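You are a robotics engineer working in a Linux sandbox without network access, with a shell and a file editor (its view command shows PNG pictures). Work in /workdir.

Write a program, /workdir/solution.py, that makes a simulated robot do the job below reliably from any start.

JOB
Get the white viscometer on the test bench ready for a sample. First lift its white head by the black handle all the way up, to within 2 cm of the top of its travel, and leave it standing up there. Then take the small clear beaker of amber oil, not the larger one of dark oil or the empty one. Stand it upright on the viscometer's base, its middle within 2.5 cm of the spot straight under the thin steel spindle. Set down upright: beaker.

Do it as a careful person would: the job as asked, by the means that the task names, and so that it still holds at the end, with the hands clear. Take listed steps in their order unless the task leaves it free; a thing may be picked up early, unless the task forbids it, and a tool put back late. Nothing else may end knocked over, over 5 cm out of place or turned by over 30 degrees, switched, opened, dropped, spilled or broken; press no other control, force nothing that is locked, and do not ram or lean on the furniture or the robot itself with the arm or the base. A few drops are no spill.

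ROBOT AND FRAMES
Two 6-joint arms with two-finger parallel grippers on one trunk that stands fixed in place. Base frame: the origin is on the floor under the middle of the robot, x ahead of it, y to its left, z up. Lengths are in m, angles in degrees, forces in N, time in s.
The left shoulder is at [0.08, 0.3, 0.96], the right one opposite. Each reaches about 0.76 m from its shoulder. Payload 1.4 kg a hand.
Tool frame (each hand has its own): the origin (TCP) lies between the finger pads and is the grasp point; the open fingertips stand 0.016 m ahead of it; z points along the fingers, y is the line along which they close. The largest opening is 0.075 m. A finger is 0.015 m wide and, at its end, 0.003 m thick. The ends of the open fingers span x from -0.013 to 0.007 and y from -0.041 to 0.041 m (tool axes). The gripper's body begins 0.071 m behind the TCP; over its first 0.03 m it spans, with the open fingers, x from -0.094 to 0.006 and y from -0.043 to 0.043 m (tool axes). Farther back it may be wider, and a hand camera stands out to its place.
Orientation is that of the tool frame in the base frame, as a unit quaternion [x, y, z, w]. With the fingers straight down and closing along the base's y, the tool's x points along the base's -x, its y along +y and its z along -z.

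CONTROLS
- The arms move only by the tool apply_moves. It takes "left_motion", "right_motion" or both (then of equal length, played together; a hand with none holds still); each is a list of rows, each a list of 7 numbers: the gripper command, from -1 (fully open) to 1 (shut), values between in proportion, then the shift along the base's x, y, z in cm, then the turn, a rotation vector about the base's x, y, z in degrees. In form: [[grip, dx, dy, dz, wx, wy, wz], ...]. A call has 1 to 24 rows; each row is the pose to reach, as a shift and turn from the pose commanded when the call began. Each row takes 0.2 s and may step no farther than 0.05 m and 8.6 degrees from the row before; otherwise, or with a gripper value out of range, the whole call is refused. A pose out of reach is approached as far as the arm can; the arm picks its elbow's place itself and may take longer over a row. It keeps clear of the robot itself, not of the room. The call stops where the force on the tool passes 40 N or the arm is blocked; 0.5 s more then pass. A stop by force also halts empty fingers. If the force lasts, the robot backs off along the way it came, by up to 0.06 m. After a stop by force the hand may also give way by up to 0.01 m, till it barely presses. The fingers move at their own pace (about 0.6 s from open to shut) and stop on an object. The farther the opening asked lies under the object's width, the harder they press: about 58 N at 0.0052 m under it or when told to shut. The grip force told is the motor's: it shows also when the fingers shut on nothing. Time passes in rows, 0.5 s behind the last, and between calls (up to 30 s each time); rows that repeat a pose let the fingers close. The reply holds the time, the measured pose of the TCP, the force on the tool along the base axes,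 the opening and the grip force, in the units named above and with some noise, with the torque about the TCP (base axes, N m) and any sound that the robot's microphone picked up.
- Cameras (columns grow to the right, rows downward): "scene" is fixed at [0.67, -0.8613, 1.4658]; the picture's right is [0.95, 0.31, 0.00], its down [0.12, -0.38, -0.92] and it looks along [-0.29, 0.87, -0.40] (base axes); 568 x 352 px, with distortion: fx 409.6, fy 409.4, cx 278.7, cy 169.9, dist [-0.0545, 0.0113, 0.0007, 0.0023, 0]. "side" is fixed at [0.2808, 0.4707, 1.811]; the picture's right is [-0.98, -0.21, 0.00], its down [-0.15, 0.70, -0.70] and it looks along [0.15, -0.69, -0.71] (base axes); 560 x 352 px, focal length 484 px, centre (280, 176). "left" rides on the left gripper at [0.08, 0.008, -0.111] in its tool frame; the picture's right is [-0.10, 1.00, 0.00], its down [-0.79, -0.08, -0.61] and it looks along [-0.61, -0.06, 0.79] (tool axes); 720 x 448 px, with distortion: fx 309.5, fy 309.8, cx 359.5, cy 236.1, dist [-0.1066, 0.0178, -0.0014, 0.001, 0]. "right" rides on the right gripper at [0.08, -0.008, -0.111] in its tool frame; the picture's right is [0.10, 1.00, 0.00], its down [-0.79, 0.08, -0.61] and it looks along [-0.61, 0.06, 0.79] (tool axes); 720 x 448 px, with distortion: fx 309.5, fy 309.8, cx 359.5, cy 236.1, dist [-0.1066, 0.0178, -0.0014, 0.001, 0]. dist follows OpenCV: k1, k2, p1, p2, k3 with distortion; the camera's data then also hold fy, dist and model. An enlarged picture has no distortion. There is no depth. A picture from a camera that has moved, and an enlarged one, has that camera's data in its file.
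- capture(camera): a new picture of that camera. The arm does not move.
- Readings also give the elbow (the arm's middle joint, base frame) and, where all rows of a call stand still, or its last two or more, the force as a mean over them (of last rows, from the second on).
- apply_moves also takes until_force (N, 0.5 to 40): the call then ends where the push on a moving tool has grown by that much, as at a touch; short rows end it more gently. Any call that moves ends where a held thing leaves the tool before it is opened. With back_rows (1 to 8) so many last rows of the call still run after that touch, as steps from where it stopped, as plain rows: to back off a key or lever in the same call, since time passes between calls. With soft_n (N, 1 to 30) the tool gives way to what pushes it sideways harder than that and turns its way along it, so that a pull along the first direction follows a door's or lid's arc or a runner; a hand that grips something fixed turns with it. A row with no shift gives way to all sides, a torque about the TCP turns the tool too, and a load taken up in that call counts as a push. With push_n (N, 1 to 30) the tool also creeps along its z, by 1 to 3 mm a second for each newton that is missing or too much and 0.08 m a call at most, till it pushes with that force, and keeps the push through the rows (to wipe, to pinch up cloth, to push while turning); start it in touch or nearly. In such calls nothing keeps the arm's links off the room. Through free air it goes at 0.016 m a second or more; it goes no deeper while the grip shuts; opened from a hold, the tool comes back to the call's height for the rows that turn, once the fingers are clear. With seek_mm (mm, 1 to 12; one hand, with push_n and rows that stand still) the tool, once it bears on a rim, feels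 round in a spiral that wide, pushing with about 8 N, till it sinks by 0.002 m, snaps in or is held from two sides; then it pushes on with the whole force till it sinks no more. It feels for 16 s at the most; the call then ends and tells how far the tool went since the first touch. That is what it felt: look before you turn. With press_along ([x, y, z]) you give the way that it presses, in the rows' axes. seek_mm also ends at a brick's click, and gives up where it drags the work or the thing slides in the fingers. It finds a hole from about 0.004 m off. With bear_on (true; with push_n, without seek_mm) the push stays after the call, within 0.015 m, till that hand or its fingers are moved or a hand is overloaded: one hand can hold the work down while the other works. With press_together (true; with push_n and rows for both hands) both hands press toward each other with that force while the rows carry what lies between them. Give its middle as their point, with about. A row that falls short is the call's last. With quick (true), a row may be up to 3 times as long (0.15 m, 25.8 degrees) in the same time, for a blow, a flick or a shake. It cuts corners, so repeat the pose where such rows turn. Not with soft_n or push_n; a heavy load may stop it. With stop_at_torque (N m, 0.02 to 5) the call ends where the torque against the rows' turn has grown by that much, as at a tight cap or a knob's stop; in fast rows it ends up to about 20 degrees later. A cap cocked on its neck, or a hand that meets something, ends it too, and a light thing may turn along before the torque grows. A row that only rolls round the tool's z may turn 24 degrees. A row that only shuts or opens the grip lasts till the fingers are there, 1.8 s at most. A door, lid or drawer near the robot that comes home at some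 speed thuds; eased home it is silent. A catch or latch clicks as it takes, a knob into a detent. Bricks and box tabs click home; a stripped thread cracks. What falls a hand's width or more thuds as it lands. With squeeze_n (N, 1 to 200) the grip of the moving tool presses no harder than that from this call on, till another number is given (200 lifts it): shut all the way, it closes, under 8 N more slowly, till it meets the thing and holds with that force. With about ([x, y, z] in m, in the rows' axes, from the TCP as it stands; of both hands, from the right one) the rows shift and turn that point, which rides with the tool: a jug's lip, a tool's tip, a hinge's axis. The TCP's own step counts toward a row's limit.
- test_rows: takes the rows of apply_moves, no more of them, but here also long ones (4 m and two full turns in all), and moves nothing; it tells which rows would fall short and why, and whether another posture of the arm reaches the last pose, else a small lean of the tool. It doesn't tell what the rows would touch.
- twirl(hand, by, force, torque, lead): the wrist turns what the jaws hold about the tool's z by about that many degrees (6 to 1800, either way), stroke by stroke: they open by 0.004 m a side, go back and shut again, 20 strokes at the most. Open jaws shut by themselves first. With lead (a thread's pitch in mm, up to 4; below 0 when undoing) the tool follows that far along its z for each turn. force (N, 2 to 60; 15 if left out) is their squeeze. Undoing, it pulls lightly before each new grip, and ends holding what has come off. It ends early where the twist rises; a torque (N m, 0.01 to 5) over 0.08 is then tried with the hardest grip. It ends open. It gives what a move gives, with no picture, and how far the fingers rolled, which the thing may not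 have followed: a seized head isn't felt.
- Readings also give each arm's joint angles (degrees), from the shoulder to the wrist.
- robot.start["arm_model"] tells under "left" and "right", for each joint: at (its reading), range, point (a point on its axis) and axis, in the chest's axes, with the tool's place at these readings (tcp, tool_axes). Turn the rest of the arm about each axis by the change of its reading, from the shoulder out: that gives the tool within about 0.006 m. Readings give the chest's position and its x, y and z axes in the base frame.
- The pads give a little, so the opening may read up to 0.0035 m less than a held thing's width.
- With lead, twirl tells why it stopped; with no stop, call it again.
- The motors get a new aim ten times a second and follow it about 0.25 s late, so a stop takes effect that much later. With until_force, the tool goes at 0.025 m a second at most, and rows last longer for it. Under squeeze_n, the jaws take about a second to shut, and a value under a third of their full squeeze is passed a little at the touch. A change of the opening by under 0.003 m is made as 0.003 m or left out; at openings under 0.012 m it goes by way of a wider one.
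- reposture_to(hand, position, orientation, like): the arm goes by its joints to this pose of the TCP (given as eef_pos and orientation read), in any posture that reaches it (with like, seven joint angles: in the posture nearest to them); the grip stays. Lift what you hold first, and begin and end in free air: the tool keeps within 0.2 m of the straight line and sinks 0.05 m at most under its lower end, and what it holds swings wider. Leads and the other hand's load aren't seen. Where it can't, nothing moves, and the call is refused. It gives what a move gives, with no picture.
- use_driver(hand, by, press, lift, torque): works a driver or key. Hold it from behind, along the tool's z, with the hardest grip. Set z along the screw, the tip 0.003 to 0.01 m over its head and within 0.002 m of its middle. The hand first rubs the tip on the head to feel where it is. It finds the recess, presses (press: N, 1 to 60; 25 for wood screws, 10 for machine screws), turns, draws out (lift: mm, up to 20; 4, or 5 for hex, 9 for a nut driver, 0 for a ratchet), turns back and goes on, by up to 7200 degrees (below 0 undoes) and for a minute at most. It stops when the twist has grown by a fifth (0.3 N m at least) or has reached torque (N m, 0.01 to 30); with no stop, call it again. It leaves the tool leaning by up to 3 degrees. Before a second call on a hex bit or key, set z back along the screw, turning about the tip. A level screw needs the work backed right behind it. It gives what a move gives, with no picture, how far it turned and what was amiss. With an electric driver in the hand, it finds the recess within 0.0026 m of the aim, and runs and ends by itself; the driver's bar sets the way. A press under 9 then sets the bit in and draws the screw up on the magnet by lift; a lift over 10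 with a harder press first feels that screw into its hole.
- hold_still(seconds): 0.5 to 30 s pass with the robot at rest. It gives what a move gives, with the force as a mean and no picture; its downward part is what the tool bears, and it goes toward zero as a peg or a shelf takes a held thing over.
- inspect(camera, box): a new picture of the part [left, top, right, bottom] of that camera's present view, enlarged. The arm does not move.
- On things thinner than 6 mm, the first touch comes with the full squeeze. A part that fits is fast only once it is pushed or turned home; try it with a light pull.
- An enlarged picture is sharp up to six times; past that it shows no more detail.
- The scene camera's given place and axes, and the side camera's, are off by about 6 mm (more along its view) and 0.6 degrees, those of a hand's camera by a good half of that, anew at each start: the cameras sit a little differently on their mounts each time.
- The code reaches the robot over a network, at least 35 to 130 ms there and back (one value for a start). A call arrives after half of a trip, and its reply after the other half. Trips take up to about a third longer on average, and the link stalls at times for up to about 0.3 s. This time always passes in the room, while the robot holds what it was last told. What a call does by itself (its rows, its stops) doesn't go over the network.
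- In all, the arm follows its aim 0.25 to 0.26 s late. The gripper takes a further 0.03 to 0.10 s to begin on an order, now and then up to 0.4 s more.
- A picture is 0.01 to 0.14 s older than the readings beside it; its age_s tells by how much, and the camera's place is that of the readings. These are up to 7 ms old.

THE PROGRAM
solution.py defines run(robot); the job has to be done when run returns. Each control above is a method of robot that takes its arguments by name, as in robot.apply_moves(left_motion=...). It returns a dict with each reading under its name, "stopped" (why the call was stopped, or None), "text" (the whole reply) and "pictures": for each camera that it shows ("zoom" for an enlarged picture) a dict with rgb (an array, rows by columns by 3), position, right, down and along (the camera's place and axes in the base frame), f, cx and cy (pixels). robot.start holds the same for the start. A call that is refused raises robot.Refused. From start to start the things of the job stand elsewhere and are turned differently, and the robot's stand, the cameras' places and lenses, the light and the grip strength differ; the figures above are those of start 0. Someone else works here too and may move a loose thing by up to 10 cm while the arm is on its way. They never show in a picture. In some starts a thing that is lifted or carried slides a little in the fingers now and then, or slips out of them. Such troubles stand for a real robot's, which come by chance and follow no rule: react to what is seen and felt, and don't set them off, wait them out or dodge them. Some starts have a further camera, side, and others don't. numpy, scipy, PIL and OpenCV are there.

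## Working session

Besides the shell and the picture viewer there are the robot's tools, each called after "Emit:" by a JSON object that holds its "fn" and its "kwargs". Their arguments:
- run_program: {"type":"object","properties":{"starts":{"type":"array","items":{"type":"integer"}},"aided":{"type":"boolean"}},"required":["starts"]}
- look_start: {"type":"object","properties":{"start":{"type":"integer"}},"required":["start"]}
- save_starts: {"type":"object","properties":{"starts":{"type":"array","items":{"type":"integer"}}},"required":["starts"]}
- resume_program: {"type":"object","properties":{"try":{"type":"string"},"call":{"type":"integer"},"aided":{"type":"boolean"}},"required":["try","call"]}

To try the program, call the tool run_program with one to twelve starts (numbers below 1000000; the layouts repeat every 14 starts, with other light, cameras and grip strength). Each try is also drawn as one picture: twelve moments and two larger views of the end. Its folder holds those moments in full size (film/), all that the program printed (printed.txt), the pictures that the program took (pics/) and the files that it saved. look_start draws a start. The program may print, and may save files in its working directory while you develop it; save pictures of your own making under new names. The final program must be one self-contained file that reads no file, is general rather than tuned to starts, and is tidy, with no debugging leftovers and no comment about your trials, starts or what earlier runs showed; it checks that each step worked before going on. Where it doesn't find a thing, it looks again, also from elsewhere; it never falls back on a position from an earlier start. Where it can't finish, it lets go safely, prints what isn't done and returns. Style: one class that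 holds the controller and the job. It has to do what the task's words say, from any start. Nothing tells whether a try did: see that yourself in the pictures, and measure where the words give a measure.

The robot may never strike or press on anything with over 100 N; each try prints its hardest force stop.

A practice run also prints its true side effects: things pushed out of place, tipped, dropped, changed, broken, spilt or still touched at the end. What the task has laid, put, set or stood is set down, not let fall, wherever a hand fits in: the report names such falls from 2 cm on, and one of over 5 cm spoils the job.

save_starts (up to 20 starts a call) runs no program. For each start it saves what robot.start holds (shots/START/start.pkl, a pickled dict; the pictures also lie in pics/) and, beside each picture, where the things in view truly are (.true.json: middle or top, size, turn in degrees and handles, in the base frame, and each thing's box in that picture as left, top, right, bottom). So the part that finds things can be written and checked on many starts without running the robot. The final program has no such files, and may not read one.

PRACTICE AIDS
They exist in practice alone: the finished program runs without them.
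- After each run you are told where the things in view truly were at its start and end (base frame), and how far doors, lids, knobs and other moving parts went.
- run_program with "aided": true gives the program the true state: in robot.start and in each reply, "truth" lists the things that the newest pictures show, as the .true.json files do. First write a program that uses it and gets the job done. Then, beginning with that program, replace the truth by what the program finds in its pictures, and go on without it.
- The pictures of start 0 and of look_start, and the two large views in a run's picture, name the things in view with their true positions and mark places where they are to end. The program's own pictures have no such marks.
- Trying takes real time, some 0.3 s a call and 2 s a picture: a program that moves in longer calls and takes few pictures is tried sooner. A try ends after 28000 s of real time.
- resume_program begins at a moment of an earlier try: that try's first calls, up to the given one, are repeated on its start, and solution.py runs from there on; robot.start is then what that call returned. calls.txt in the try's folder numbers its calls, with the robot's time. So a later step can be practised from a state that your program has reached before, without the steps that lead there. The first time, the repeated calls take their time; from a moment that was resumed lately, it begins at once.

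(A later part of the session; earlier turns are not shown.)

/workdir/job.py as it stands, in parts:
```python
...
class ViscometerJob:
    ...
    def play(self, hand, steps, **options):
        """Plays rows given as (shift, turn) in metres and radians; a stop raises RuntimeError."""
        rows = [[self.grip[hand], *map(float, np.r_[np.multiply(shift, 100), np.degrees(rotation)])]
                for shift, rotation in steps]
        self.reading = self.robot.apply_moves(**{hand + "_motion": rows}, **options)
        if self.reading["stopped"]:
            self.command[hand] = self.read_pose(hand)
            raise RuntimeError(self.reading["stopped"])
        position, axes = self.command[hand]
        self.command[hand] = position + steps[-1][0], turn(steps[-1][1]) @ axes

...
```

Emit:
{"fn": "run_program", "kwargs": {"starts": [2013,2009], "aided": false}}

```text
start 2013: the program ran to its end; ended at 91 s after 69 calls; force stops 0; side effects: none; picture: runs/023_start2013/film.png
truly, at the start (base frame, m): viscometer head middle [0.673, 0.05, 1.05], slid to 0.105 (shut 0.0, open 0.105); fresh oil beaker middle [0.463, 0.312, 0.905], turned -112.0 degrees; viscometer pad top [0.64, 0.05, 0.876], turned 90.0 degrees; particle counter door middle [0.541, -0.328, 1.004], turned to 0.0 degrees (shut 0.0, open 110.0); empty beaker middle [0.46, -0.058, 0.905], turned -90.0 degrees; aluminium test block middle [0.518, -0.507, 0.676], turned -85.0 degrees; switches drawer middle [0.58, -0.155, 0.682], slid to 0.0 (shut 0.0, open 0.384); stirring rod middle [0.45, -0.65, 0.864], turned -90.0 degrees; viscometer button middle [0.61, -0.015, 0.884], slid to -0.0 (shut 0.0, open 0.005); viscometer spindle middle [0.64, 0.05, 0.919], turned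 to 0.0 degrees (shut 0.0, open 360.0); sipper probe middle [0.64, -0.325, 1.17], slid to 0.0 (shut 0.0, open 0.155); spring cartridge middle [0.46, 0.72, 0.887], turned -90.0 degrees; red cartridge plunger middle [0.46, 0.72, 0.931], slid to -0.0 (shut 0.0, open 0.026)
truly, at the end (base frame, m): viscometer head middle [0.673, 0.05, 1.155], slid to 0.0 (shut 0.0, open 0.105); fresh oil beaker middle [0.643, 0.043, 0.921], turned -123.0 degrees; viscometer pad top [0.64, 0.05, 0.876], turned 90.0 degrees; particle counter door middle [0.541, -0.328, 1.004], turned to 0.0 degrees (shut 0.0, open 110.0); particle counter button middle [0.541, -0.512, 0.97], slid to -0.0 (shut 0.0, open 0.005); sipper probe middle [0.64, -0.325, 1.17], slid to 0.0 (shut 0.0, open 0.155); empty beaker middle [0.46, -0.058, 0.905], turned -90.0 degrees; stirring rod middle [0.45, -0.65, 0.864], turned -90.0 degrees; bench scale tare button middle [0.654, 0.395, 0.879], slid to -0.0 (shut 0.0, open 0.002)
truly, parts that move: viscometer head slides from 0 (shut) to 105 (open) mm: 105 at the start, 0 to 105 on the way, 0 at the end; particle counter door turns from 0 (shut) to 110 (open) degrees: 0 at the start, 0 to 0 on the way, 0 at the end; switches drawer slides from 0 (shut) to 384 (open) mm: 0 at the start, 0 to 0 on the way, 0 at the end; viscometer button slides from 0 (shut) to 5 (open) mm: -0 at the start, -0 to -0 on the way, -0 at the end; viscometer spindle turns from 0 (shut) to 360 (open) degrees: 0 at the start, 0 to 0 on the way, 0 at the end; sipper probe slides from 0 (shut) to 155 (open) mm: 0 at the start, 0 to 0 on the way, 0 at the end; red cartridge plunger slides from 0 (shut) to 26 (open) mm: -0 at the start, -0 to -0 on the way, -0 at the end; particle counter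 button slides from 0 (shut) to 5 (open) mm: -0 at the start, -0 to -0 on the way, -0 at the end
Done: the head is up and the beaker stands under the spindle.

start 2009: the program ran to its end; ended at 100 s after 60 calls; force stops 0; side effects: none; picture: runs/023_start2009/film.png
truly, at the start (base frame, m): viscometer head middle [0.773, -0.05, 1.05], slid to 0.105 (shut 0.0, open 0.105); fresh oil beaker middle [0.519, -0.016, 0.905], turned 135.0 degrees; viscometer pad top [0.74, -0.05, 0.876], turned 90.0 degrees; empty beaker middle [0.518, -0.23, 0.905], turned -90.0 degrees; bench scale tare button middle [0.754, 0.295, 0.879], slid to -0.0 (shut 0.0, open 0.002); spring cartridge middle [0.56, 0.62, 0.887], turned -90.0 degrees; red cartridge plunger middle [0.56, 0.62, 0.931], slid to -0.0 (shut 0.0, open 0.026); particle counter door middle [0.641, -0.428, 1.004], turned to 0.0 degrees (shut 0.0, open 110.0); pressure switch middle [0.637, -0.29, 0.668], turned -150.0 degrees; pressure switch middle [0.636, -0.221, 0.668], turned 148.0 degrees; switches drawer middle [0.68, -0.255, 0.682], slid to 0.0 (shut 0.0, open 0.384); viscometer button middle [0.71, -0.115, 0.884], slid to -0.0 (shut 0.0, open 0.005)
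truly, at the end (base frame, m): viscometer head middle [0.773, -0.05, 1.155], slid to 0.0 (shut 0.0, open 0.105); fresh oil beaker middle [0.73, -0.048, 0.921], turned 120.0 degrees; viscometer pad top [0.74, -0.05, 0.876], turned 90.0 degrees; empty beaker middle [0.518, -0.23, 0.905], turned -90.0 degrees; particle counter door middle [0.641, -0.428, 1.004], turned to 0.0 degrees (shut 0.0, open 110.0)
truly, parts that move: viscometer head slides from 0 (shut) to 105 (open) mm: 105 at the start, 0 to 105 on the way, 0 at the end; bench scale tare button slides from 0 (shut) to 2 (open) mm: -0 at the start, -0 to -0 on the way, -0 at the end; red cartridge plunger slides from 0 (shut) to 26 (open) mm: -0 at the start, -0 to -0 on the way, -0 at the end; particle counter door turns from 0 (shut) to 110 (open) degrees: 0 at the start, 0 to 0 on the way, 0 at the end; switches drawer slides from 0 (shut) to 384 (open) mm: 0 at the start, 0 to 0 on the way, 0 at the end; viscometer button slides from 0 (shut) to 5 (open) mm: -0 at the start, -0 to -0 on the way, -0 at the end; viscometer spindle turns from 0 (shut) to 360 (open) degrees: 0 at the start, 0 to 0 on the way, 0 at the end; sipper probe slides from 0 (shut) to 155 (open) mm: 0 at the start, 0 to 0 on the way, 0 at the end
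Done: the head is up and the beaker stands under the spindle.
```

```bash
cd /workdir && cp job.py solution.py && cmp job.py solution.py && python3 -c "import solution" && (python3 -m pyflakes solution.py 2>/dev/null; true) && grep -nE "open\(|pickle|truth" solution.py
```

```text
(no output)
```

Emit:
{"fn": "run_program", "kwargs": {"starts": [4004,4005,4006,4007,4008,4009,4010,4011,4012,4013,4014,4015], "aided": false}}

```text
start 4004: the program ran to its end; ended at 83 s after 60 calls; force stops 0; side effects: none; picture: runs/024_start4004/film.png
truly, at the start (base frame, m): viscometer head middle [0.623, -0.2, 1.05], slid to 0.105 (shut 0.0, open 0.105); fresh oil beaker middle [0.502, -0.032, 0.905], turned -28.0 degrees; viscometer pad top [0.59, -0.2, 0.876], turned 90.0 degrees; red cartridge plunger middle [0.41, 0.47, 0.931], slid to -0.0 (shut 0.0, open 0.026); empty beaker middle [0.41, -0.331, 0.905], turned -90.0 degrees; spring cartridge middle [0.41, 0.47, 0.887], turned -90.0 degrees; particle counter door middle [0.491, -0.578, 1.004], turned to 0.0 degrees (shut 0.0, open 110.0); green cartridge plunger middle [0.41, 0.57, 0.931], slid to -0.0 (shut 0.0, open 0.026); spring cartridge middle [0.41, 0.57, 0.887], turned -90.0 degrees; spring tester crosshead middle [0.61, 0.5, 1.041], slid to 0.0 (shut 0.0, open 0.06); bench scale tare button middle [0.604, 0.145, 0.879], slid to -0.0 (shut 0.0, open 0.002); sipper probe middle [0.59, -0.575, 1.17], slid to 0.0 (shut 0.0, open 0.155); viscometer button middle [0.56, -0.265, 0.884], slid to -0.0 (shut 0.0, open 0.005); particle counter button middle [0.491, -0.762, 0.97], slid to -0.0 (shut 0.0, open 0.005); bench scale middle [0.69, 0.2, 0.869], turned -90.0 degrees; viscometer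 spindle middle [0.59, -0.2, 0.919], turned to 0.0 degrees (shut 0.0, open 360.0)
truly, at the end (base frame, m): viscometer head middle [0.623, -0.2, 1.155], slid to 0.0 (shut 0.0, open 0.105); fresh oil beaker middle [0.595, -0.198, 0.921], turned -56.0 degrees; viscometer pad top [0.59, -0.2, 0.876], turned 90.0 degrees; empty beaker middle [0.41, -0.331, 0.905], turned -90.0 degrees; red cartridge plunger middle [0.41, 0.47, 0.931], slid to -0.0 (shut 0.0, open 0.026); spring cartridge middle [0.41, 0.47, 0.887], turned -90.0 degrees; green cartridge plunger middle [0.41, 0.57, 0.931], slid to -0.0 (shut 0.0, open 0.026); viscometer spindle middle [0.59, -0.2, 1.024], turned to 0.0 degrees (shut 0.0, open 360.0); particle counter door middle [0.491, -0.578, 1.004], turned to 0.0 degrees (shut 0.0, open 110.0); spring cartridge middle [0.41, 0.57, 0.887], turned -90.0 degrees; viscometer button middle [0.56, -0.265, 0.884], slid to -0.0 (shut 0.0, open 0.005); spring tester crosshead middle [0.61, 0.5, 1.041], slid to 0.0 (shut 0.0, open 0.06); sipper probe middle [0.59, -0.575, 1.17], slid to 0.0 (shut 0.0, open 0.155); bench scale tare button middle [0.604, 0.145, 0.879], slid to -0.0 (shut 0.0, open 0.002)
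truly, parts that move: viscometer head slides from 0 (shut) to 105 (open) mm: 105 at the start, 0 to 105 on the way, 0 at the end; red cartridge plunger slides from 0 (shut) to 26 (open) mm: -0 at the start, -0 to -0 on the way, -0 at the end; particle counter door turns from 0 (shut) to 110 (open) degrees: 0 at the start, 0 to 0 on the way, 0 at the end; green cartridge plunger slides from 0 (shut) to 26 (open) mm: -0 at the start, -0 to -0 on the way, -0 at the end; spring tester crosshead slides from 0 (shut) to 60 (open) mm: 0 at the start, 0 to 0 on the way, 0 at the end; bench scale tare button slides from 0 (shut) to 2 (open) mm: -0 at the start, -0 to -0 on the way, -0 at the end; sipper probe slides from 0 (shut) to 155 (open) mm: 0 at the start, 0 to 0 on the way, 0 at the end; viscometer button slides from 0 (shut) to 5 (open) mm: -0 at the start, -0 to -0 on the way, -0 at the end
Done: the head is up and the beaker stands under the spindle.

start 4005: the program ran to its end; ended at 89 s after 61 calls; force stops 0; side effects: none; picture: runs/024_start4005/film.png
truly, at the start (base frame, m): viscometer head middle [0.623, -0.1, 1.05], slid to 0.105 (shut 0.0, open 0.105); fresh oil beaker middle [0.405, -0.022, 0.905], turned 43.0 degrees; viscometer pad top [0.59, -0.1, 0.876], turned 90.0 degrees; empty beaker middle [0.445, -0.28, 0.905], turned -90.0 degrees; bench scale tare button middle [0.604, 0.245, 0.879], slid to -0.0 (shut 0.0, open 0.002); particle counter door middle [0.491, -0.478, 1.004], turned to 0.0 degrees (shut 0.0, open 110.0); viscometer button middle [0.56, -0.165, 0.884], slid to -0.0 (shut 0.0, open 0.005); bench scale middle [0.69, 0.3, 0.869], turned -90.0 degrees; switches drawer middle [0.53, -0.305, 0.682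], slid to 0.0 (shut 0.0, open 0.384); viscometer spindle middle [0.59, -0.1, 0.919], turned to 0.0 degrees (shut 0.0, open 360.0); spring tester crosshead middle [0.61, 0.6, 1.041], slid to 0.0 (shut 0.0, open 0.06); used oil beaker middle [0.725, -0.3, 0.915], turned -90.0 degrees; aluminium test block middle [0.403, -0.654, 0.676], turned -93.0 degrees; sample tubes drawer middle [0.53, 0.655, 0.682], slid to 0.0 (shut 0.0, open 0.384); sipper probe middle [0.59, -0.475, 1.17], slid to 0.0 (shut 0.0, open 0.155)
truly, at the end (base frame, m): viscometer head middle [0.623, -0.1, 1.155], slid to 0.0 (shut 0.0, open 0.105); fresh oil beaker middle [0.593, -0.1, 0.921], turned 11.0 degrees; viscometer pad top [0.59, -0.1, 0.876], turned 90.0 degrees; empty beaker middle [0.445, -0.28, 0.905], turned -90.0 degrees; particle counter door middle [0.491, -0.478, 1.004], turned to 0.0 degrees (shut 0.0, open 110.0); sipper probe middle [0.59, -0.475, 1.17], slid to 0.0 (shut 0.0, open 0.155); viscometer button middle [0.56, -0.165, 0.884], slid to -0.0 (shut 0.0, open 0.005); viscometer spindle middle [0.59, -0.1, 1.024], turned to 0.0 degrees (shut 0.0, open 360.0); bench scale tare button middle [0.604, 0.245, 0.879], slid to -0.0 (shut 0.0, open 0.002); particle counter button middle [0.491, -0.662, 0.97], slid to -0.0 (shut 0.0, open 0.005); spring tester crosshead middle [0.61, 0.6, 1.041], slid to 0.0 (shut 0.0, open 0.06)
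truly, parts that move: viscometer head slides from 0 (shut) to 105 (open) mm: 105 at the start, 0 to 105 on the way, 0 at the end; bench scale tare button slides from 0 (shut) to 2 (open) mm: -0 at the start, -0 to -0 on the way, -0 at the end; particle counter door turns from 0 (shut) to 110 (open) degrees: 0 at the start, 0 to 0 on the way, 0 at the end; viscometer button slides from 0 (shut) to 5 (open) mm: -0 at the start, -0 to -0 on the way, -0 at the end; switches drawer slides from 0 (shut) to 384 (open) mm: 0 at the start, 0 to 0 on the way, 0 at the end; viscometer spindle turns from 0 (shut) to 360 (open) degrees: 0 at the start, 0 to 0 on the way, 0 at the end; spring tester crosshead slides from 0 (shut) to 60 (open) mm: 0 at the start, 0 to 0 on the way, 0 at the end; sample tubes drawer slides from 0 (shut) to 384 (open) mm: 0 at the start, 0 to 0 on the way, 0 at the end
Done: the head is up and the beaker stands under the spindle.

start 4006: the program ran to its end; ended at 223 s after 152 calls; force stops 0; side effects: sample new tipped; spilled 153 ml or g; sample new was dropped, not set down; something was spilt; picture: runs/024_start4006/film.png
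truly, at the start (base frame, m): viscometer head middle [0.623, -0.2, 1.05], slid to 0.105 (shut 0.0, open 0.105); fresh oil beaker middle [0.449, 0.035, 0.905], turned -26.0 degrees; viscometer pad top [0.59, -0.2, 0.876], turned 90.0 degrees; red cartridge plunger middle [0.41, 0.47, 0.931], slid to -0.0 (shut 0.0, open 0.026); spring cartridge middle [0.41, 0.47, 0.887], turned -90.0 degrees; empty beaker middle [0.41, -0.323, 0.905], turned -90.0 degrees; particle counter door middle [0.491, -0.578, 1.004], turned to 0.0 degrees (shut 0.0, open 110.0); green cartridge plunger middle [0.41, 0.57, 0.931], slid to -0.0 (shut 0.0, open 0.026); spring cartridge middle [0.41, 0.57, 0.887], turned -90.0 degrees; spring tester crosshead middle [0.61, 0.5, 1.041], slid to 0.0 (shut 0.0, open 0.06); bench scale tare button middle [0.604, 0.145, 0.879], slid to -0.0 (shut 0.0, open 0.002); sipper probe middle [0.59, -0.575, 1.17], slid to 0.0 (shut 0.0, open 0.155); particle counter button middle [0.491, -0.762, 0.97], slid to -0.0 (shut 0.0, open 0.005); viscometer button middle [0.56, -0.265, 0.884], slid to -0.0 (shut 0.0, open 0.005); spring tester handwheel middle [0.645, 0.495, 1.155], turned to 0.0 degrees (shut 0.0, open 1080.0); bench scale middle [0.69, 0.2, 0.869], turned -90.0 degrees
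truly, at the end (base frame, m): viscometer head middle [0.623, -0.2, 1.155], slid to 0.0 (shut 0.0, open 0.105); fresh oil beaker middle [0.154, -0.253, 0.033], turned -1.0 degrees; viscometer pad top [0.59, -0.2, 0.876], turned 90.0 degrees; red cartridge plunger middle [0.41, 0.47, 0.931], slid to -0.0 (shut 0.0, open 0.026); empty beaker middle [0.41, -0.323, 0.905], turned -90.0 degrees; spring cartridge middle [0.41, 0.47, 0.887], turned -90.0 degrees; green cartridge plunger middle [0.41, 0.57, 0.931], slid to -0.0 (shut 0.0, open 0.026); spring cartridge middle [0.41, 0.57, 0.887], turned -90.0 degrees; particle counter door middle [0.491, -0.578, 1.004], turned to 0.0 degrees (shut 0.0, open 110.0); spring tester crosshead middle [0.61, 0.5, 1.041], slid to 0.0 (shut 0.0, open 0.06); viscometer spindle middle [0.59, -0.2, 1.024], turned to 0.0 degrees (shut 0.0, open 360.0); viscometer button middle [0.56, -0.265, 0.884], slid to -0.0 (shut 0.0, open 0.005); spring tester handwheel middle [0.645, 0.495, 1.155], turned to 0.0 degrees (shut 0.0, open 1080.0); sipper probe middle [0.59, -0.575, 1.17], slid to 0.0 (shut 0.0, open 0.155); half-kilo test weight middle [0.41, 0.7, 0.866], turned -90.0 degrees; bench scale tare button middle [0.604, 0.145, 0.879], slid to -0.0 (shut 0.0, open 0.002)
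truly, parts that move: viscometer head slides from 0 (shut) to 105 (open) mm: 105 at the start, 0 to 105 on the way, 0 at the end; red cartridge plunger slides from 0 (shut) to 26 (open) mm: -0 at the start, -0 to -0 on the way, -0 at the end; particle counter door turns from 0 (shut) to 110 (open) degrees: 0 at the start, 0 to 0 on the way, 0 at the end; green cartridge plunger slides from 0 (shut) to 26 (open) mm: -0 at the start, -0 to -0 on the way, -0 at the end; spring tester crosshead slides from 0 (shut) to 60 (open) mm: 0 at the start, 0 to 0 on the way, 0 at the end; bench scale tare button slides from 0 (shut) to 2 (open) mm: -0 at the start, -0 to -0 on the way, -0 at the end; sipper probe slides from 0 (shut) to 155 (open) mm: 0 at the start, 0 to 0 on the way, 0 at the end; particle counter button slides from 0 (shut) to 5 (open) mm: -0 at the start, -0 to -0 on the way, -0 at the end
Letting go to try again: stopped in row 6 (right hand): the held thing left the tool; the commanded pose is now the measured one.
Letting go to try again: stopped in row 3 (right hand): the held thing left the tool; the commanded pose is now the measured one.
Letting go to try again: stopped in row 5 (right hand): the held thing left the tool; the commanded pose is now the measured one.
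Stopped: the beaker of amber oil was not found.
Not done: stand the beaker under the spindle.

start 4007: the program ran to its end; ended at 90 s after 63 calls; force stops 0; side effects: none; picture: runs/024_start4007/film.png
truly, at the start (base frame, m): viscometer head middle [0.723, 0.05, 1.05], slid to 0.105 (shut 0.0, open 0.105); fresh oil beaker middle [0.474, 0.14, 0.905], turned -41.0 degrees; viscometer pad top [0.69, 0.05, 0.876], turned 90.0 degrees; particle counter door middle [0.591, -0.328, 1.004], turned to 0.0 degrees (shut 0.0, open 110.0); empty beaker middle [0.553, -0.13, 0.905], turned -90.0 degrees; pressure switch middle [0.515, -0.188, 0.668], turned 149.0 degrees; pressure switch middle [0.516, -0.124, 0.668], turned 167.0 degrees; aluminium test block middle [0.503, -0.504, 0.676], turned -93.0 degrees; bench scale tare button middle [0.704, 0.395, 0.879], slid to -0.0 (shut 0.0, open 0.002); switches drawer middle [0.63, -0.155, 0.682], slid to 0.0 (shut 0.0, open 0.384); stirring rod middle [0.5, -0.65, 0.864], turned -90.0 degrees; viscometer spindle middle [0.69, 0.05, 0.919], turned to 0.0 degrees (shut 0.0, open 360.0); viscometer button middle [0.66, -0.015, 0.884], slid to -0.0 (shut 0.0, open 0.005); sipper probe middle [0.69, -0.325, 1.17], slid to 0.0 (shut 0.0, open 0.155); bench scale middle [0.79, 0.45, 0.869], turned -90.0 degrees; gauge blocks drawer middle [0.63, -0.605, 0.682], slid to 0.0 (shut 0.0, open 0.384)
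truly, at the end (base frame, m): viscometer head middle [0.723, 0.05, 1.155], slid to 0.0001 (shut 0.0, open 0.105); fresh oil beaker middle [0.692, 0.047, 0.921], turned -27.0 degrees; viscometer pad top [0.69, 0.05, 0.876], turned 90.0 degrees; particle counter door middle [0.591, -0.328, 1.004], turned to 0.0 degrees (shut 0.0, open 110.0); particle counter button middle [0.591, -0.512, 0.97], slid to -0.0 (shut 0.0, open 0.005); empty beaker middle [0.553, -0.13, 0.905], turned -90.0 degrees; sipper probe middle [0.69, -0.325, 1.17], slid to 0.0 (shut 0.0, open 0.155)
truly, parts that move: viscometer head slides from 0 (shut) to 105 (open) mm: 105 at the start, 0 to 105 on the way, 0.1 at the end; particle counter door turns from 0 (shut) to 110 (open) degrees: 0 at the start, 0 to 0 on the way, 0 at the end; bench scale tare button slides from 0 (shut) to 2 (open) mm: -0 at the start, -0 to -0 on the way, -0 at the end; switches drawer slides from 0 (shut) to 384 (open) mm: 0 at the start, 0 to 0 on the way, 0 at the end; viscometer spindle turns from 0 (shut) to 360 (open) degrees: 0 at the start, 0 to 0 on the way, 0 at the end; viscometer button slides from 0 (shut) to 5 (open) mm: -0 at the start, -0 to -0 on the way, -0 at the end; sipper probe slides from 0 (shut) to 155 (open) mm: 0 at the start, 0 to 0 on the way, 0 at the end; gauge blocks drawer slides from 0 (shut) to 384 (open) mm: 0 at the start, 0 to 0 on the way, 0 at the end
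Done: the head is up and the beaker stands under the spindle.

start 4008: the program ran to its end; ended at 100 s after 63 calls; force stops 0; side effects: none; picture: runs/024_start4008/film.png
truly, at the start (base frame, m): viscometer head middle [0.773, -0.05, 1.05], slid to 0.105 (shut 0.0, open 0.105); fresh oil beaker middle [0.64, 0.081, 0.905], turned 55.0 degrees; viscometer pad top [0.74, -0.05, 0.876], turned 90.0 degrees; empty beaker middle [0.617, -0.23, 0.905], turned -90.0 degrees; particle counter door middle [0.641, -0.428, 1.004], turned to 0.0 degrees (shut 0.0, open 110.0); switches drawer middle [0.68, -0.255, 0.682], slid to 0.0 (shut 0.0, open 0.384); bench scale tare button middle [0.754, 0.295, 0.879], slid to -0.0 (shut 0.0, open 0.002); spring cartridge middle [0.56, 0.62, 0.887], turned -90.0 degrees; viscometer button middle [0.71, -0.115, 0.884], slid to -0.0 (shut 0.0, open 0.005); viscometer spindle middle [0.74, -0.05, 0.919], turned to 0.0 degrees (shut 0.0, open 360.0); aluminium test block middle [0.618, -0.607, 0.676], turned -85.0 degrees; bench scale middle [0.84, 0.35, 0.869], turned -90.0 degrees
truly, at the end (base frame, m): viscometer head middle [0.773, -0.05, 1.155], slid to 0.0 (shut 0.0, open 0.105); fresh oil beaker middle [0.736, -0.048, 0.921], turned 39.0 degrees; viscometer pad top [0.74, -0.05, 0.876], turned 90.0 degrees; particle counter door middle [0.641, -0.428, 1.004], turned to 0.0 degrees (shut 0.0, open 110.0); empty beaker middle [0.617, -0.23, 0.905], turned -90.0 degrees
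truly, parts that move: viscometer head slides from 0 (shut) to 105 (open) mm: 105 at the start, 0 to 105 on the way, 0 at the end; particle counter door turns from 0 (shut) to 110 (open) degrees: 0 at the start, 0 to 0 on the way, 0 at the end; switches drawer slides from 0 (shut) to 384 (open) mm: 0 at the start, 0 to 0 on the way, 0 at the end; bench scale tare button slides from 0 (shut) to 2 (open) mm: -0 at the start, -0 to -0 on the way, -0 at the end; viscometer button slides from 0 (shut) to 5 (open) mm: -0 at the start, -0 to -0 on the way, -0 at the end; viscometer spindle turns from 0 (shut) to 360 (open) degrees: 0 at the start, 0 to 0 on the way, 0 at the end; sipper probe slides from 0 (shut) to 155 (open) mm: 0 at the start, 0 to 0 on the way, 0 at the end
Done: the head is up and the beaker stands under the spindle.

start 4009: the program ran to its end; ended at 84 s after 62 calls; force stops 0; side effects: none; picture: runs/024_start4009/film.png
truly, at the start (base frame, m): viscometer head middle [0.673, 0.05, 1.05], slid to 0.105 (shut 0.0, open 0.105); fresh oil beaker middle [0.434, 0.219, 0.905], turned -124.0 degrees; viscometer pad top [0.64, 0.05, 0.876], turned 90.0 degrees; empty beaker middle [0.46, -0.096, 0.905], turned -90.0 degrees; particle counter door middle [0.541, -0.328, 1.004], turned to 0.0 degrees (shut 0.0, open 110.0); aluminium test block middle [0.518, -0.507, 0.676], turned -85.0 degrees; switches drawer middle [0.58, -0.155, 0.682], slid to 0.0 (shut 0.0, open 0.384); stirring rod middle [0.45, -0.65, 0.864], turned -90.0 degrees; viscometer button middle [0.61, -0.015, 0.884], slid to -0.0 (shut 0.0, open 0.005); viscometer spindle middle [0.64, 0.05, 0.919], turned to 0.0 degrees (shut 0.0, open 360.0); sipper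 probe middle [0.64, -0.325, 1.17], slid to 0.0 (shut 0.0, open 0.155); spring cartridge middle [0.46, 0.72, 0.887], turned -90.0 degrees; red cartridge plunger middle [0.46, 0.72, 0.931], slid to -0.0 (shut 0.0, open 0.026)
truly, at the end (base frame, m): viscometer head middle [0.673, 0.05, 1.155], slid to 0.0 (shut 0.0, open 0.105); fresh oil beaker middle [0.641, 0.048, 0.921], turned -120.0 degrees; viscometer pad top [0.64, 0.05, 0.876], turned 90.0 degrees; particle counter door middle [0.541, -0.328, 1.004], turned to 0.0 degrees (shut 0.0, open 110.0); particle counter button middle [0.541, -0.512, 0.97], slid to -0.0 (shut 0.0, open 0.005); empty beaker middle [0.46, -0.096, 0.905], turned -90.0 degrees; sipper probe middle [0.64, -0.325, 1.17], slid to 0.0 (shut 0.0, open 0.155); stirring rod middle [0.45, -0.65, 0.864], turned -90.0 degrees
truly, parts that move: viscometer head slides from 0 (shut) to 105 (open) mm: 105 at the start, 0 to 105 on the way, 0 at the end; particle counter door turns from 0 (shut) to 110 (open) degrees: 0 at the start, 0 to 0 on the way, 0 at the end; switches drawer slides from 0 (shut) to 384 (open) mm: 0 at the start, 0 to 0 on the way, 0 at the end; viscometer button slides from 0 (shut) to 5 (open) mm: -0 at the start, -0 to -0 on the way, -0 at the end; viscometer spindle turns from 0 (shut) to 360 (open) degrees: 0 at the start, 0 to 0 on the way, 0 at the end; sipper probe slides from 0 (shut) to 155 (open) mm: 0 at the start, 0 to 0 on the way, 0 at the end; red cartridge plunger slides from 0 (shut) to 26 (open) mm: -0 at the start, -0 to -0 on the way, -0 at the end; particle counter button slides from 0 (shut) to 5 (open) mm: -0 at the start, -0 to -0 on the way, -0 at the end
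Done: the head is up and the beaker stands under the spindle.

start 4010: the program ran to its end; ended at 125 s after 77 calls; force stops 0; side effects: none; picture: runs/024_start4010/film.png
truly, at the start (base frame, m): viscometer head middle [0.773, -0.05, 1.05], slid to 0.105 (shut 0.0, open 0.105); fresh oil beaker middle [0.52, 0.044, 0.905], turned 89.0 degrees; viscometer pad top [0.74, -0.05, 0.876], turned 90.0 degrees; empty beaker middle [0.608, -0.23, 0.905], turned -90.0 degrees; particle counter door middle [0.641, -0.428, 1.004], turned to 0.0 degrees (shut 0.0, open 110.0); pressure switch middle [0.637, -0.29, 0.668], turned -150.0 degrees; switches drawer middle [0.68, -0.255, 0.682], slid to 0.0 (shut 0.0, open 0.384); spring cartridge middle [0.56, 0.62, 0.887], turned -90.0 degrees; bench scale tare button middle [0.754, 0.295, 0.879], slid to -0.0 (shut 0.0, open 0.002); red cartridge plunger middle [0.56, 0.62, 0.931], slid to -0.0 (shut 0.0, open 0.026); viscometer button middle [0.71, -0.115, 0.884], slid to -0.0 (shut 0.0, open 0.005); viscometer spindle middle [0.74, -0.05, 0.919], turned to 0.0 degrees (shut 0.0, open 360.0); aluminium test block middle [0.618, -0.607, 0.676], turned -85.0 degrees; bench scale middle [0.84, 0.35, 0.869], turned -90.0 degrees; spring cartridge middle [0.56, 0.72, 0.887], turned -90.0 degrees; green cartridge plunger middle [0.56, 0.72, 0.931], slid to -0.0 (shut 0.0, open 0.026)
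truly, at the end (base frame, m): viscometer head middle [0.773, -0.05, 1.155], slid to 0.0 (shut 0.0, open 0.105); fresh oil beaker middle [0.731, -0.051, 0.921], turned 71.0 degrees; viscometer pad top [0.74, -0.05, 0.876], turned 90.0 degrees; particle counter door middle [0.641, -0.428, 1.004], turned to 0.0 degrees (shut 0.0, open 110.0); empty beaker middle [0.608, -0.23, 0.905], turned -90.0 degrees
truly, parts that move: viscometer head slides from 0 (shut) to 105 (open) mm: 105 at the start, 0 to 105 on the way, 0 at the end; particle counter door turns from 0 (shut) to 110 (open) degrees: 0 at the start, 0 to 0 on the way, 0 at the end; switches drawer slides from 0 (shut) to 384 (open) mm: 0 at the start, 0 to 0 on the way, 0 at the end; bench scale tare button slides from 0 (shut) to 2 (open) mm: -0 at the start, -0 to -0 on the way, -0 at the end; red cartridge plunger slides from 0 (shut) to 26 (open) mm: -0 at the start, -0 to -0 on the way, -0 at the end; viscometer button slides from 0 (shut) to 5 (open) mm: -0 at the start, -0 to -0 on the way, -0 at the end; viscometer spindle turns from 0 (shut) to 360 (open) degrees: 0 at the start, 0 to 0 on the way, 0 at the end; green cartridge plunger slides from 0 (shut) to 26 (open) mm: -0 at the start, -0 to -0 on the way, -0 at the end
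Letting go to try again: stopped in row 6 (right hand): the held thing left the tool; the commanded pose is now the measured one.
Done: the head is up and the beaker stands under the spindle.

start 4011: the program ran to its end; ended at 97 s after 61 calls; force stops 0; side effects: none; picture: runs/024_start4011/film.png
truly, at the start (base frame, m): viscometer head middle [0.773, -0.05, 1.05], slid to 0.105 (shut 0.0, open 0.105); fresh oil beaker middle [0.519, -0.016, 0.905], turned 135.0 degrees; viscometer pad top [0.74, -0.05, 0.876], turned 90.0 degrees; empty beaker middle [0.518, -0.23, 0.905], turned -90.0 degrees; spring cartridge middle [0.56, 0.62, 0.887], turned -90.0 degrees; red cartridge plunger middle [0.56, 0.62, 0.931], slid to -0.0 (shut 0.0, open 0.026); bench scale tare button middle [0.754, 0.295, 0.879], slid to -0.0 (shut 0.0, open 0.002); particle counter door middle [0.641, -0.428, 1.004], turned to 0.0 degrees (shut 0.0, open 110.0); pressure switch middle [0.637, -0.29, 0.668], turned -150.0 degrees; pressure switch middle [0.636, -0.221, 0.668], turned 148.0 degrees; switches drawer middle [0.68, -0.255, 0.682], slid to 0.0 (shut 0.0, open 0.384); viscometer button middle [0.71, -0.115, 0.884], slid to -0.0 (shut 0.0, open 0.005); bench scale middle [0.84, 0.35, 0.869], turned -90.0 degrees
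truly, at the end (base frame, m): viscometer head middle [0.773, -0.05, 1.155], slid to 0.0 (shut 0.0, open 0.105); fresh oil beaker middle [0.733, -0.049, 0.921], turned 120.0 degrees; viscometer pad top [0.74, -0.05, 0.876], turned 90.0 degrees; empty beaker middle [0.518, -0.23, 0.905], turned -90.0 degrees; particle counter door middle [0.641, -0.428, 1.004], turned to 0.0 degrees (shut 0.0, open 110.0)
truly, parts that move: viscometer head slides from 0 (shut) to 105 (open) mm: 105 at the start, 0 to 105 on the way, 0 at the end; red cartridge plunger slides from 0 (shut) to 26 (open) mm: -0 at the start, -0 to -0 on the way, -0 at the end; bench scale tare button slides from 0 (shut) to 2 (open) mm: -0 at the start, -0 to -0 on the way, -0 at the end; particle counter door turns from 0 (shut) to 110 (open) degrees: 0 at the start, 0 to 0 on the way, 0 at the end; switches drawer slides from 0 (shut) to 384 (open) mm: 0 at the start, 0 to 0 on the way, 0 at the end; viscometer button slides from 0 (shut) to 5 (open) mm: -0 at the start, -0 to -0 on the way, -0 at the end; viscometer spindle turns from 0 (shut) to 360 (open) degrees: 0 at the start, 0 to 0 on the way, 0 at the end; sipper probe slides from 0 (shut) to 155 (open) mm: 0 at the start, 0 to 0 on the way, 0 at the end
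Done: the head is up and the beaker stands under the spindle.

start 4012: the program ran to its end; ended at 94 s after 59 calls; force stops 0; side effects: none; picture: runs/024_start4012/film.png
truly, at the start (base frame, m): viscometer head middle [0.773, -0.05, 1.05], slid to 0.105 (shut 0.0, open 0.105); fresh oil beaker middle [0.561, 0.041, 0.905], turned 174.0 degrees; viscometer pad top [0.74, -0.05, 0.876], turned 90.0 degrees; empty beaker middle [0.56, -0.258, 0.905], turned -90.0 degrees; particle counter door middle [0.641, -0.428, 1.004], turned to 0.0 degrees (shut 0.0, open 110.0); pressure switch middle [0.637, -0.29, 0.668], turned -150.0 degrees; pressure switch middle [0.636, -0.221, 0.668], turned 148.0 degrees; switches drawer middle [0.68, -0.255, 0.682], slid to 0.0 (shut 0.0, open 0.384); spring cartridge middle [0.56, 0.62, 0.887], turned -90.0 degrees; viscometer button middle [0.71, -0.115, 0.884], slid to -0.0 (shut 0.0, open 0.005); red cartridge plunger middle [0.56, 0.62, 0.931], slid to -0.0 (shut 0.0, open 0.026); viscometer spindle middle [0.74, -0.05, 0.919], turned to 0.0 degrees (shut 0.0, open 360.0); aluminium test block middle [0.618, -0.607, 0.676], turned -85.0 degrees; used oil beaker middle [0.84, -0.278, 0.915], turned -90.0 degrees; bench scale middle [0.84, 0.35, 0.869], turned -90.0 degrees
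truly, at the end (base frame, m): viscometer head middle [0.773, -0.05, 1.155], slid to 0.0 (shut 0.0, open 0.105); fresh oil beaker middle [0.738, -0.046, 0.921], turned 153.0 degrees; viscometer pad top [0.74, -0.05, 0.876], turned 90.0 degrees; empty beaker middle [0.56, -0.258, 0.905], turned -90.0 degrees; particle counter door middle [0.641, -0.428, 1.004], turned to 0.0 degrees (shut 0.0, open 110.0)
truly, parts that move: viscometer head slides from 0 (shut) to 105 (open) mm: 105 at the start, 0 to 105 on the way, 0 at the end; particle counter door turns from 0 (shut) to 110 (open) degrees: 0 at the start, 0 to 0 on the way, 0 at the end; switches drawer slides from 0 (shut) to 384 (open) mm: 0 at the start, 0 to 0 on the way, 0 at the end; viscometer button slides from 0 (shut) to 5 (open) mm: -0 at the start, -0 to -0 on the way, -0 at the end; red cartridge plunger slides from 0 (shut) to 26 (open) mm: -0 at the start, -0 to -0 on the way, -0 at the end; viscometer spindle turns from 0 (shut) to 360 (open) degrees: 0 at the start, 0 to 0 on the way, 0 at the end; sipper probe slides from 0 (shut) to 155 (open) mm: 0 at the start, 0 to 0 on the way, 0 at the end; bench scale tare button slides from 0 (shut) to 2 (open) mm: -0 at the start, -0 to -0 on the way, -0 at the end
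Done: the head is up and the beaker stands under the spindle.

start 4013: the program ran to its end; ended at 102 s after 65 calls; force stops 0; side effects: none; picture: runs/024_start4013/film.png
truly, at the start (base frame, m): viscometer head middle [0.773, -0.05, 1.05], slid to 0.105 (shut 0.0, open 0.105); fresh oil beaker middle [0.581, 0.101, 0.905], turned -34.0 degrees; viscometer pad top [0.74, -0.05, 0.876], turned 90.0 degrees; empty beaker middle [0.511, -0.23, 0.905], turned -90.0 degrees; spring cartridge middle [0.56, 0.62, 0.887], turned -90.0 degrees; bench scale tare button middle [0.754, 0.295, 0.879], slid to -0.0 (shut 0.0, open 0.002); particle counter door middle [0.641, -0.428, 1.004], turned to 0.0 degrees (shut 0.0, open 110.0); pressure switch middle [0.637, -0.29, 0.668], turned -150.0 degrees; pressure switch middle [0.636, -0.221, 0.668], turned 148.0 degrees; switches drawer middle [0.68, -0.255, 0.682], slid to 0.0 (shut 0.0, open 0.384); viscometer button middle [0.71, -0.115, 0.884], slid to -0.0 (shut 0.0, open 0.005); bench scale middle [0.84, 0.35, 0.869], turned -90.0 degrees
truly, at the end (base frame, m): viscometer head middle [0.773, -0.05, 1.155], slid to 0.0 (shut 0.0, open 0.105); fresh oil beaker middle [0.734, -0.049, 0.921], turned -59.0 degrees; viscometer pad top [0.74, -0.05, 0.876], turned 90.0 degrees; empty beaker middle [0.511, -0.23, 0.905], turned -90.0 degrees; particle counter door middle [0.641, -0.428, 1.004], turned to 0.0 degrees (shut 0.0, open 110.0)
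truly, parts that move: viscometer head slides from 0 (shut) to 105 (open) mm: 105 at the start, 0 to 105 on the way, 0 at the end; bench scale tare button slides from 0 (shut) to 2 (open) mm: -0 at the start, -0 to -0 on the way, -0 at the end; particle counter door turns from 0 (shut) to 110 (open) degrees: 0 at the start, 0 to 0 on the way, 0 at the end; switches drawer slides from 0 (shut) to 384 (open) mm: 0 at the start, 0 to 0 on the way, 0 at the end; viscometer button slides from 0 (shut) to 5 (open) mm: -0 at the start, -0 to -0 on the way, -0 at the end; viscometer spindle turns from 0 (shut) to 360 (open) degrees: 0 at the start, 0 to 0 on the way, 0 at the end; sipper probe slides from 0 (shut) to 155 (open) mm: 0 at the start, 0 to 0 on the way, 0 at the end
Done: the head is up and the beaker stands under the spindle.

start 4014: the program ran to its end; ended at 105 s after 67 calls; force stops 0; side effects: none; picture: runs/024_start4014/film.png
truly, at the start (base frame, m): viscometer head middle [0.773, -0.05, 1.05], slid to 0.105 (shut 0.0, open 0.105); fresh oil beaker middle [0.617, -0.05, 0.905], turned 89.0 degrees; viscometer pad top [0.74, -0.05, 0.876], turned 90.0 degrees; empty beaker middle [0.587, -0.23, 0.905], turned -90.0 degrees; particle counter door middle [0.641, -0.428, 1.004], turned to 0.0 degrees (shut 0.0, open 110.0); switches drawer middle [0.68, -0.255, 0.682], slid to 0.0 (shut 0.0, open 0.384); spring cartridge middle [0.56, 0.62, 0.887], turned -90.0 degrees; red cartridge plunger middle [0.56, 0.62, 0.931], slid to -0.0 (shut 0.0, open 0.026); viscometer button middle [0.71, -0.115, 0.884], slid to -0.0 (shut 0.0, open 0.005); viscometer spindle middle [0.74, -0.05, 0.919], turned to 0.0 degrees (shut 0.0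, open 360.0); aluminium test block middle [0.618, -0.607, 0.676], turned -85.0 degrees; bench scale middle [0.84, 0.35, 0.869], turned -90.0 degrees
truly, at the end (base frame, m): viscometer head middle [0.773, -0.05, 1.155], slid to 0.0 (shut 0.0, open 0.105); fresh oil beaker middle [0.74, -0.047, 0.921], turned 77.0 degrees; viscometer pad top [0.74, -0.05, 0.876], turned 90.0 degrees; empty beaker middle [0.587, -0.23, 0.905], turned -90.0 degrees; particle counter door middle [0.641, -0.428, 1.004], turned to 0.0 degrees (shut 0.0, open 110.0)
truly, parts that move: viscometer head slides from 0 (shut) to 105 (open) mm: 105 at the start, 0 to 105 on the way, 0 at the end; particle counter door turns from 0 (shut) to 110 (open) degrees: 0 at the start, 0 to 0 on the way, 0 at the end; switches drawer slides from 0 (shut) to 384 (open) mm: 0 at the start, 0 to 0 on the way, 0 at the end; red cartridge plunger slides from 0 (shut) to 26 (open) mm: -0 at the start, -0 to -0 on the way, -0 at the end; viscometer button slides from 0 (shut) to 5 (open) mm: -0 at the start, -0 to -0 on the way, -0 at the end; viscometer spindle turns from 0 (shut) to 360 (open) degrees: 0 at the start, 0 to 0 on the way, 0 at the end; sipper probe slides from 0 (shut) to 155 (open) mm: 0 at the start, 0 to 0 on the way, 0 at the end; bench scale tare button slides from 0 (shut) to 2 (open) mm: -0 at the start, -0 to -0 on the way, -0 at the end
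Done: the head is up and the beaker stands under the spindle.

start 4015: the program ran to its end; ended at 124 s after 95 calls; force stops 0; side effects: none; picture: runs/024_start4015/film.png
truly, at the start (base frame, m): viscometer head middle [0.673, 0.05, 1.05], slid to 0.105 (shut 0.0, open 0.105); fresh oil beaker middle [0.463, 0.312, 0.905], turned -112.0 degrees; viscometer pad top [0.64, 0.05, 0.876], turned 90.0 degrees; particle counter door middle [0.541, -0.328, 1.004], turned to 0.0 degrees (shut 0.0, open 110.0); empty beaker middle [0.46, -0.058, 0.905], turned -90.0 degrees; aluminium test block middle [0.518, -0.507, 0.676], turned -85.0 degrees; switches drawer middle [0.58, -0.155, 0.682], slid to 0.0 (shut 0.0, open 0.384); stirring rod middle [0.45, -0.65, 0.864], turned -90.0 degrees; viscometer button middle [0.61, -0.015, 0.884], slid to -0.0 (shut 0.0, open 0.005); viscometer spindle middle [0.64, 0.05, 0.919], turned to 0.0 degrees (shut 0.0, open 360.0); sipper probe middle [0.64, -0.325, 1.17], slid to 0.0 (shut 0.0, open 0.155); spring cartridge middle [0.46, 0.72, 0.887], turned -90.0 degrees; red cartridge plunger middle [0.46, 0.72, 0.931], slid to -0.0 (shut 0.0, open 0.026)
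truly, at the end (base frame, m): viscometer head middle [0.673, 0.05, 1.155], slid to 0.0 (shut 0.0, open 0.105); fresh oil beaker middle [0.642, 0.05, 0.921], turned -112.0 degrees; viscometer pad top [0.64, 0.05, 0.876], turned 90.0 degrees; particle counter door middle [0.541, -0.328, 1.004], turned to 0.0 degrees (shut 0.0, open 110.0); particle counter button middle [0.541, -0.512, 0.97], slid to -0.0 (shut 0.0, open 0.005); sipper probe middle [0.64, -0.325, 1.17], slid to 0.0 (shut 0.0, open 0.155); empty beaker middle [0.46, -0.058, 0.905], turned -90.0 degrees; stirring rod middle [0.45, -0.65, 0.864], turned -90.0 degrees; bench scale tare button middle [0.654, 0.395, 0.879], slid to -0.0 (shut 0.0, open 0.002)
truly, parts that move: viscometer head slides from 0 (shut) to 105 (open) mm: 105 at the start, 0 to 105 on the way, 0 at the end; particle counter door turns from 0 (shut) to 110 (open) degrees: 0 at the start, 0 to 0 on the way, 0 at the end; switches drawer slides from 0 (shut) to 384 (open) mm: 0 at the start, 0 to 0 on the way, 0 at the end; viscometer button slides from 0 (shut) to 5 (open) mm: -0 at the start, -0 to -0 on the way, -0 at the end; viscometer spindle turns from 0 (shut) to 360 (open) degrees: 0 at the start, 0 to 0 on the way, 0 at the end; sipper probe slides from 0 (shut) to 155 (open) mm: 0 at the start, 0 to 0 on the way, 0 at the end; red cartridge plunger slides from 0 (shut) to 26 (open) mm: -0 at the start, -0 to -0 on the way, -0 at the end; particle counter button slides from 0 (shut) to 5 (open) mm: -0 at the start, -0 to -0 on the way, -0 at the end
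Letting go to try again: the beaker has slid down in the fingers.
Done: the head is up and the beaker stands under the spindle.
```

View /workdir/runs/024_start4006/film.png

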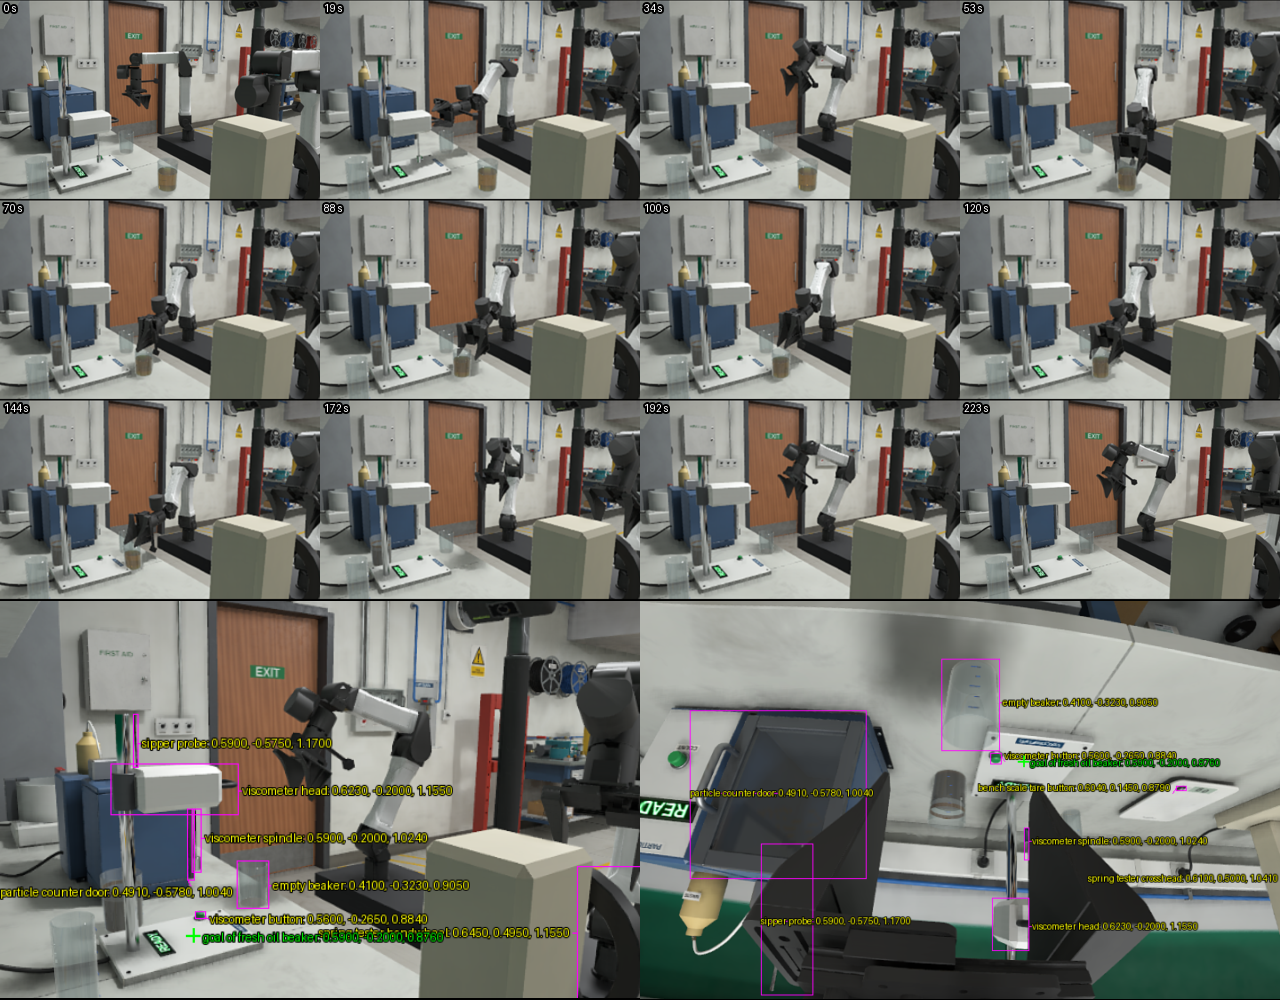

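```bash
cd /workdir && ls runs/024_start4006/pics | grep png | tr '\n' ' '; echo; cut -c1-60 runs/024_start4006/calls.txt | sed 's/apply_moves/M/;s/capture/C/;s/ s / /' | tr '\n' ';'; sed -n 305,328p job.py
```

```text
000_left.png 000_right.png 000_scene.png 000_side.png 003_left.png 007_right.png 010_right.png 014_right.png 024_right.png 026_right.png 028_right.png 031_right.png 033_right.png 037_right.png 041_right.png 044_right.png 046_right.png 047_right.png 051_right.png 053_right.png 064_right.png 066_right.png 069_right.png 071_right.png 075_right.png 077_right.png 080_right.png 082_right.png 084_right.png 091_right.png 093_right.png 095_right.png 098_right.png 101_right.png 105_right.png 107_right.png 109_right.png 111_right.png 115_right.png 117_right.png 127_right.png 130_right.png 133_left.png 137_right.png 140_left.png 144_right.png 147_left.png 151_right.png 154_left.png 157_right.png 161_left.png 164_right.png 168_left.png 171_right.png 175_left.png 178_right.png 181_left.png 
1 2.0 M;2 4.5 M;3 4.6 C;4 7.4 M;5 8.7 M;6 8.8 C;7 14.0 M;8 14.1 C;9 15.4 M;10 16.7 M;11 17.5 M;12 17.5 C;13 19.2 M;14 20.6 M;15 26.0 M;16 27.3 M;17 29.7 M;18 34.5 M;19 34.5 C;20 36.3 M;21 36.4 C;22 38.7 M;23 38.7 C;24 41.5 M;25 41.5 C;26 44.5 M;27 44.5 C;28 46.9 M;29 47.6 M;30 47.7 C;31 49.8 M;32 50.5 M;33 51.2 M;34 51.3 C;35 53.4 M;36 53.4 C;37 56.0 M;38 56.0 C;39 56.6 C;40 58.8 M;41 59.6 M;42 59.7 C;43 61.9 M;44 62.0 C;45 65.0 M;46 68.0 M;47 70.3 M;48 71.7 M;49 74.3 M;50 75.4 M;51 77.8 M;52 77.8 C;53 80.0 M;54 80.0 C;55 83.0 M;56 83.1 C;57 85.8 M;58 85.9 C;59 88.4 M;60 89.1 M;61 89.2 C;62 91.2 M;63 91.3 C;64 93.4 M;65 93.4 C;66 95.8 M;67 95.9 C;68 97.3 M;69 97.3 C;70 100.0 M;71 101.4 M;72 103.9 M;73 106.1 M;74 106.1 C;75 108.3 M;76 108.4 C;77 111.1 M;78 111.2 C;79 113.8 M;80 113.8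 C;81 116.2 M;82 117.0 M;83 117.0 C;84 119.1 M;85 119.9 M;86 119.9 C;87 122.1 M;88 122.1 C;89 124.6 M;90 124.7 C;91 126.1 M;92 126.1 C;93 127.8 M;94 128.5 M;95 128.5 C;96 130.6 M;97 130.6 C;98 132.9 M;99 136.1 M;100 138.4 M;101 144.3 M;102 147.1 M;103 148.3 M;104 150.7 M;105 150.7 C;106 152.6 M;107 152.6 C;108 155.1 M;109 157.0 M;110 157.1 C;111 159.7 M;112 161.8 M;113 161.9 C;114 164.4 M;115 166.6 M;116 166.6 C;117 169.7 M;118 171.6 M;119 171.7 C;120 174.5 M;121 176.3 M;122 176.4 C;123 178.8 M;124 180.9 M;125 181.0 C;126 183.9 M;127 186.0 M;128 186.1 C;129 188.8 M;130 189.9 M;131 190.0 C;132 191.6 M;133 192.7 M;134 192.8 C;135 194.6 M;136 197.4 M;137 197.4 C;138 201.2 M;139 204.0 M;140 204.0 C;141 207.4 M;142 209.6 M;143 209.7 C;144 212.6 M;145 214.8 M;146 214.8 C;147 217.6 M;148 219.2 M;149 219.2 C;150 220.9 M;151 222.5 M;152 222.5 C;    def true_pose(self, hand):
        position, axes = self.read_pose(hand)
        error = self.read_jacobian(hand) @ self.state[self.slot[hand + " joints"]]
        return position + error[3:], turn(error[:3]) @ axes

    def pose_to_read(self, hand, position, axes):
        error = self.solve_arm(hand, position, axes).jacobian @ self.state[self.slot[hand + " joints"]]
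        return position - error[3:], turn(-error[:3]) @ axes

    def elbow_bend(self, hand, position, axes):
        return self.solve_arm(hand, *self.pose_to_read(hand, position, axes)).bend

    # Motion

    def play(self, hand, steps, **options):
        """Plays rows given as (shift, turn) in metres and radians; a stop raises RuntimeError."""
        rows = [[self.grip[hand], *map(float, np.r_[np.multiply(shift, 100), np.degrees(rotation)])]
                for shift, rotation in steps]
        self.reading = self.robot.apply_moves(**{hand + "_motion": rows}, **options)
        if self.reading["stopped"]:
            self.command[hand] = self.read_pose(hand)
            raise RuntimeError(self.reading["stopped"])
        position, axes = self.command[hand]
        self.command[hand] = position + steps[-1][0], turn(steps[-1][1]) @ axes
```

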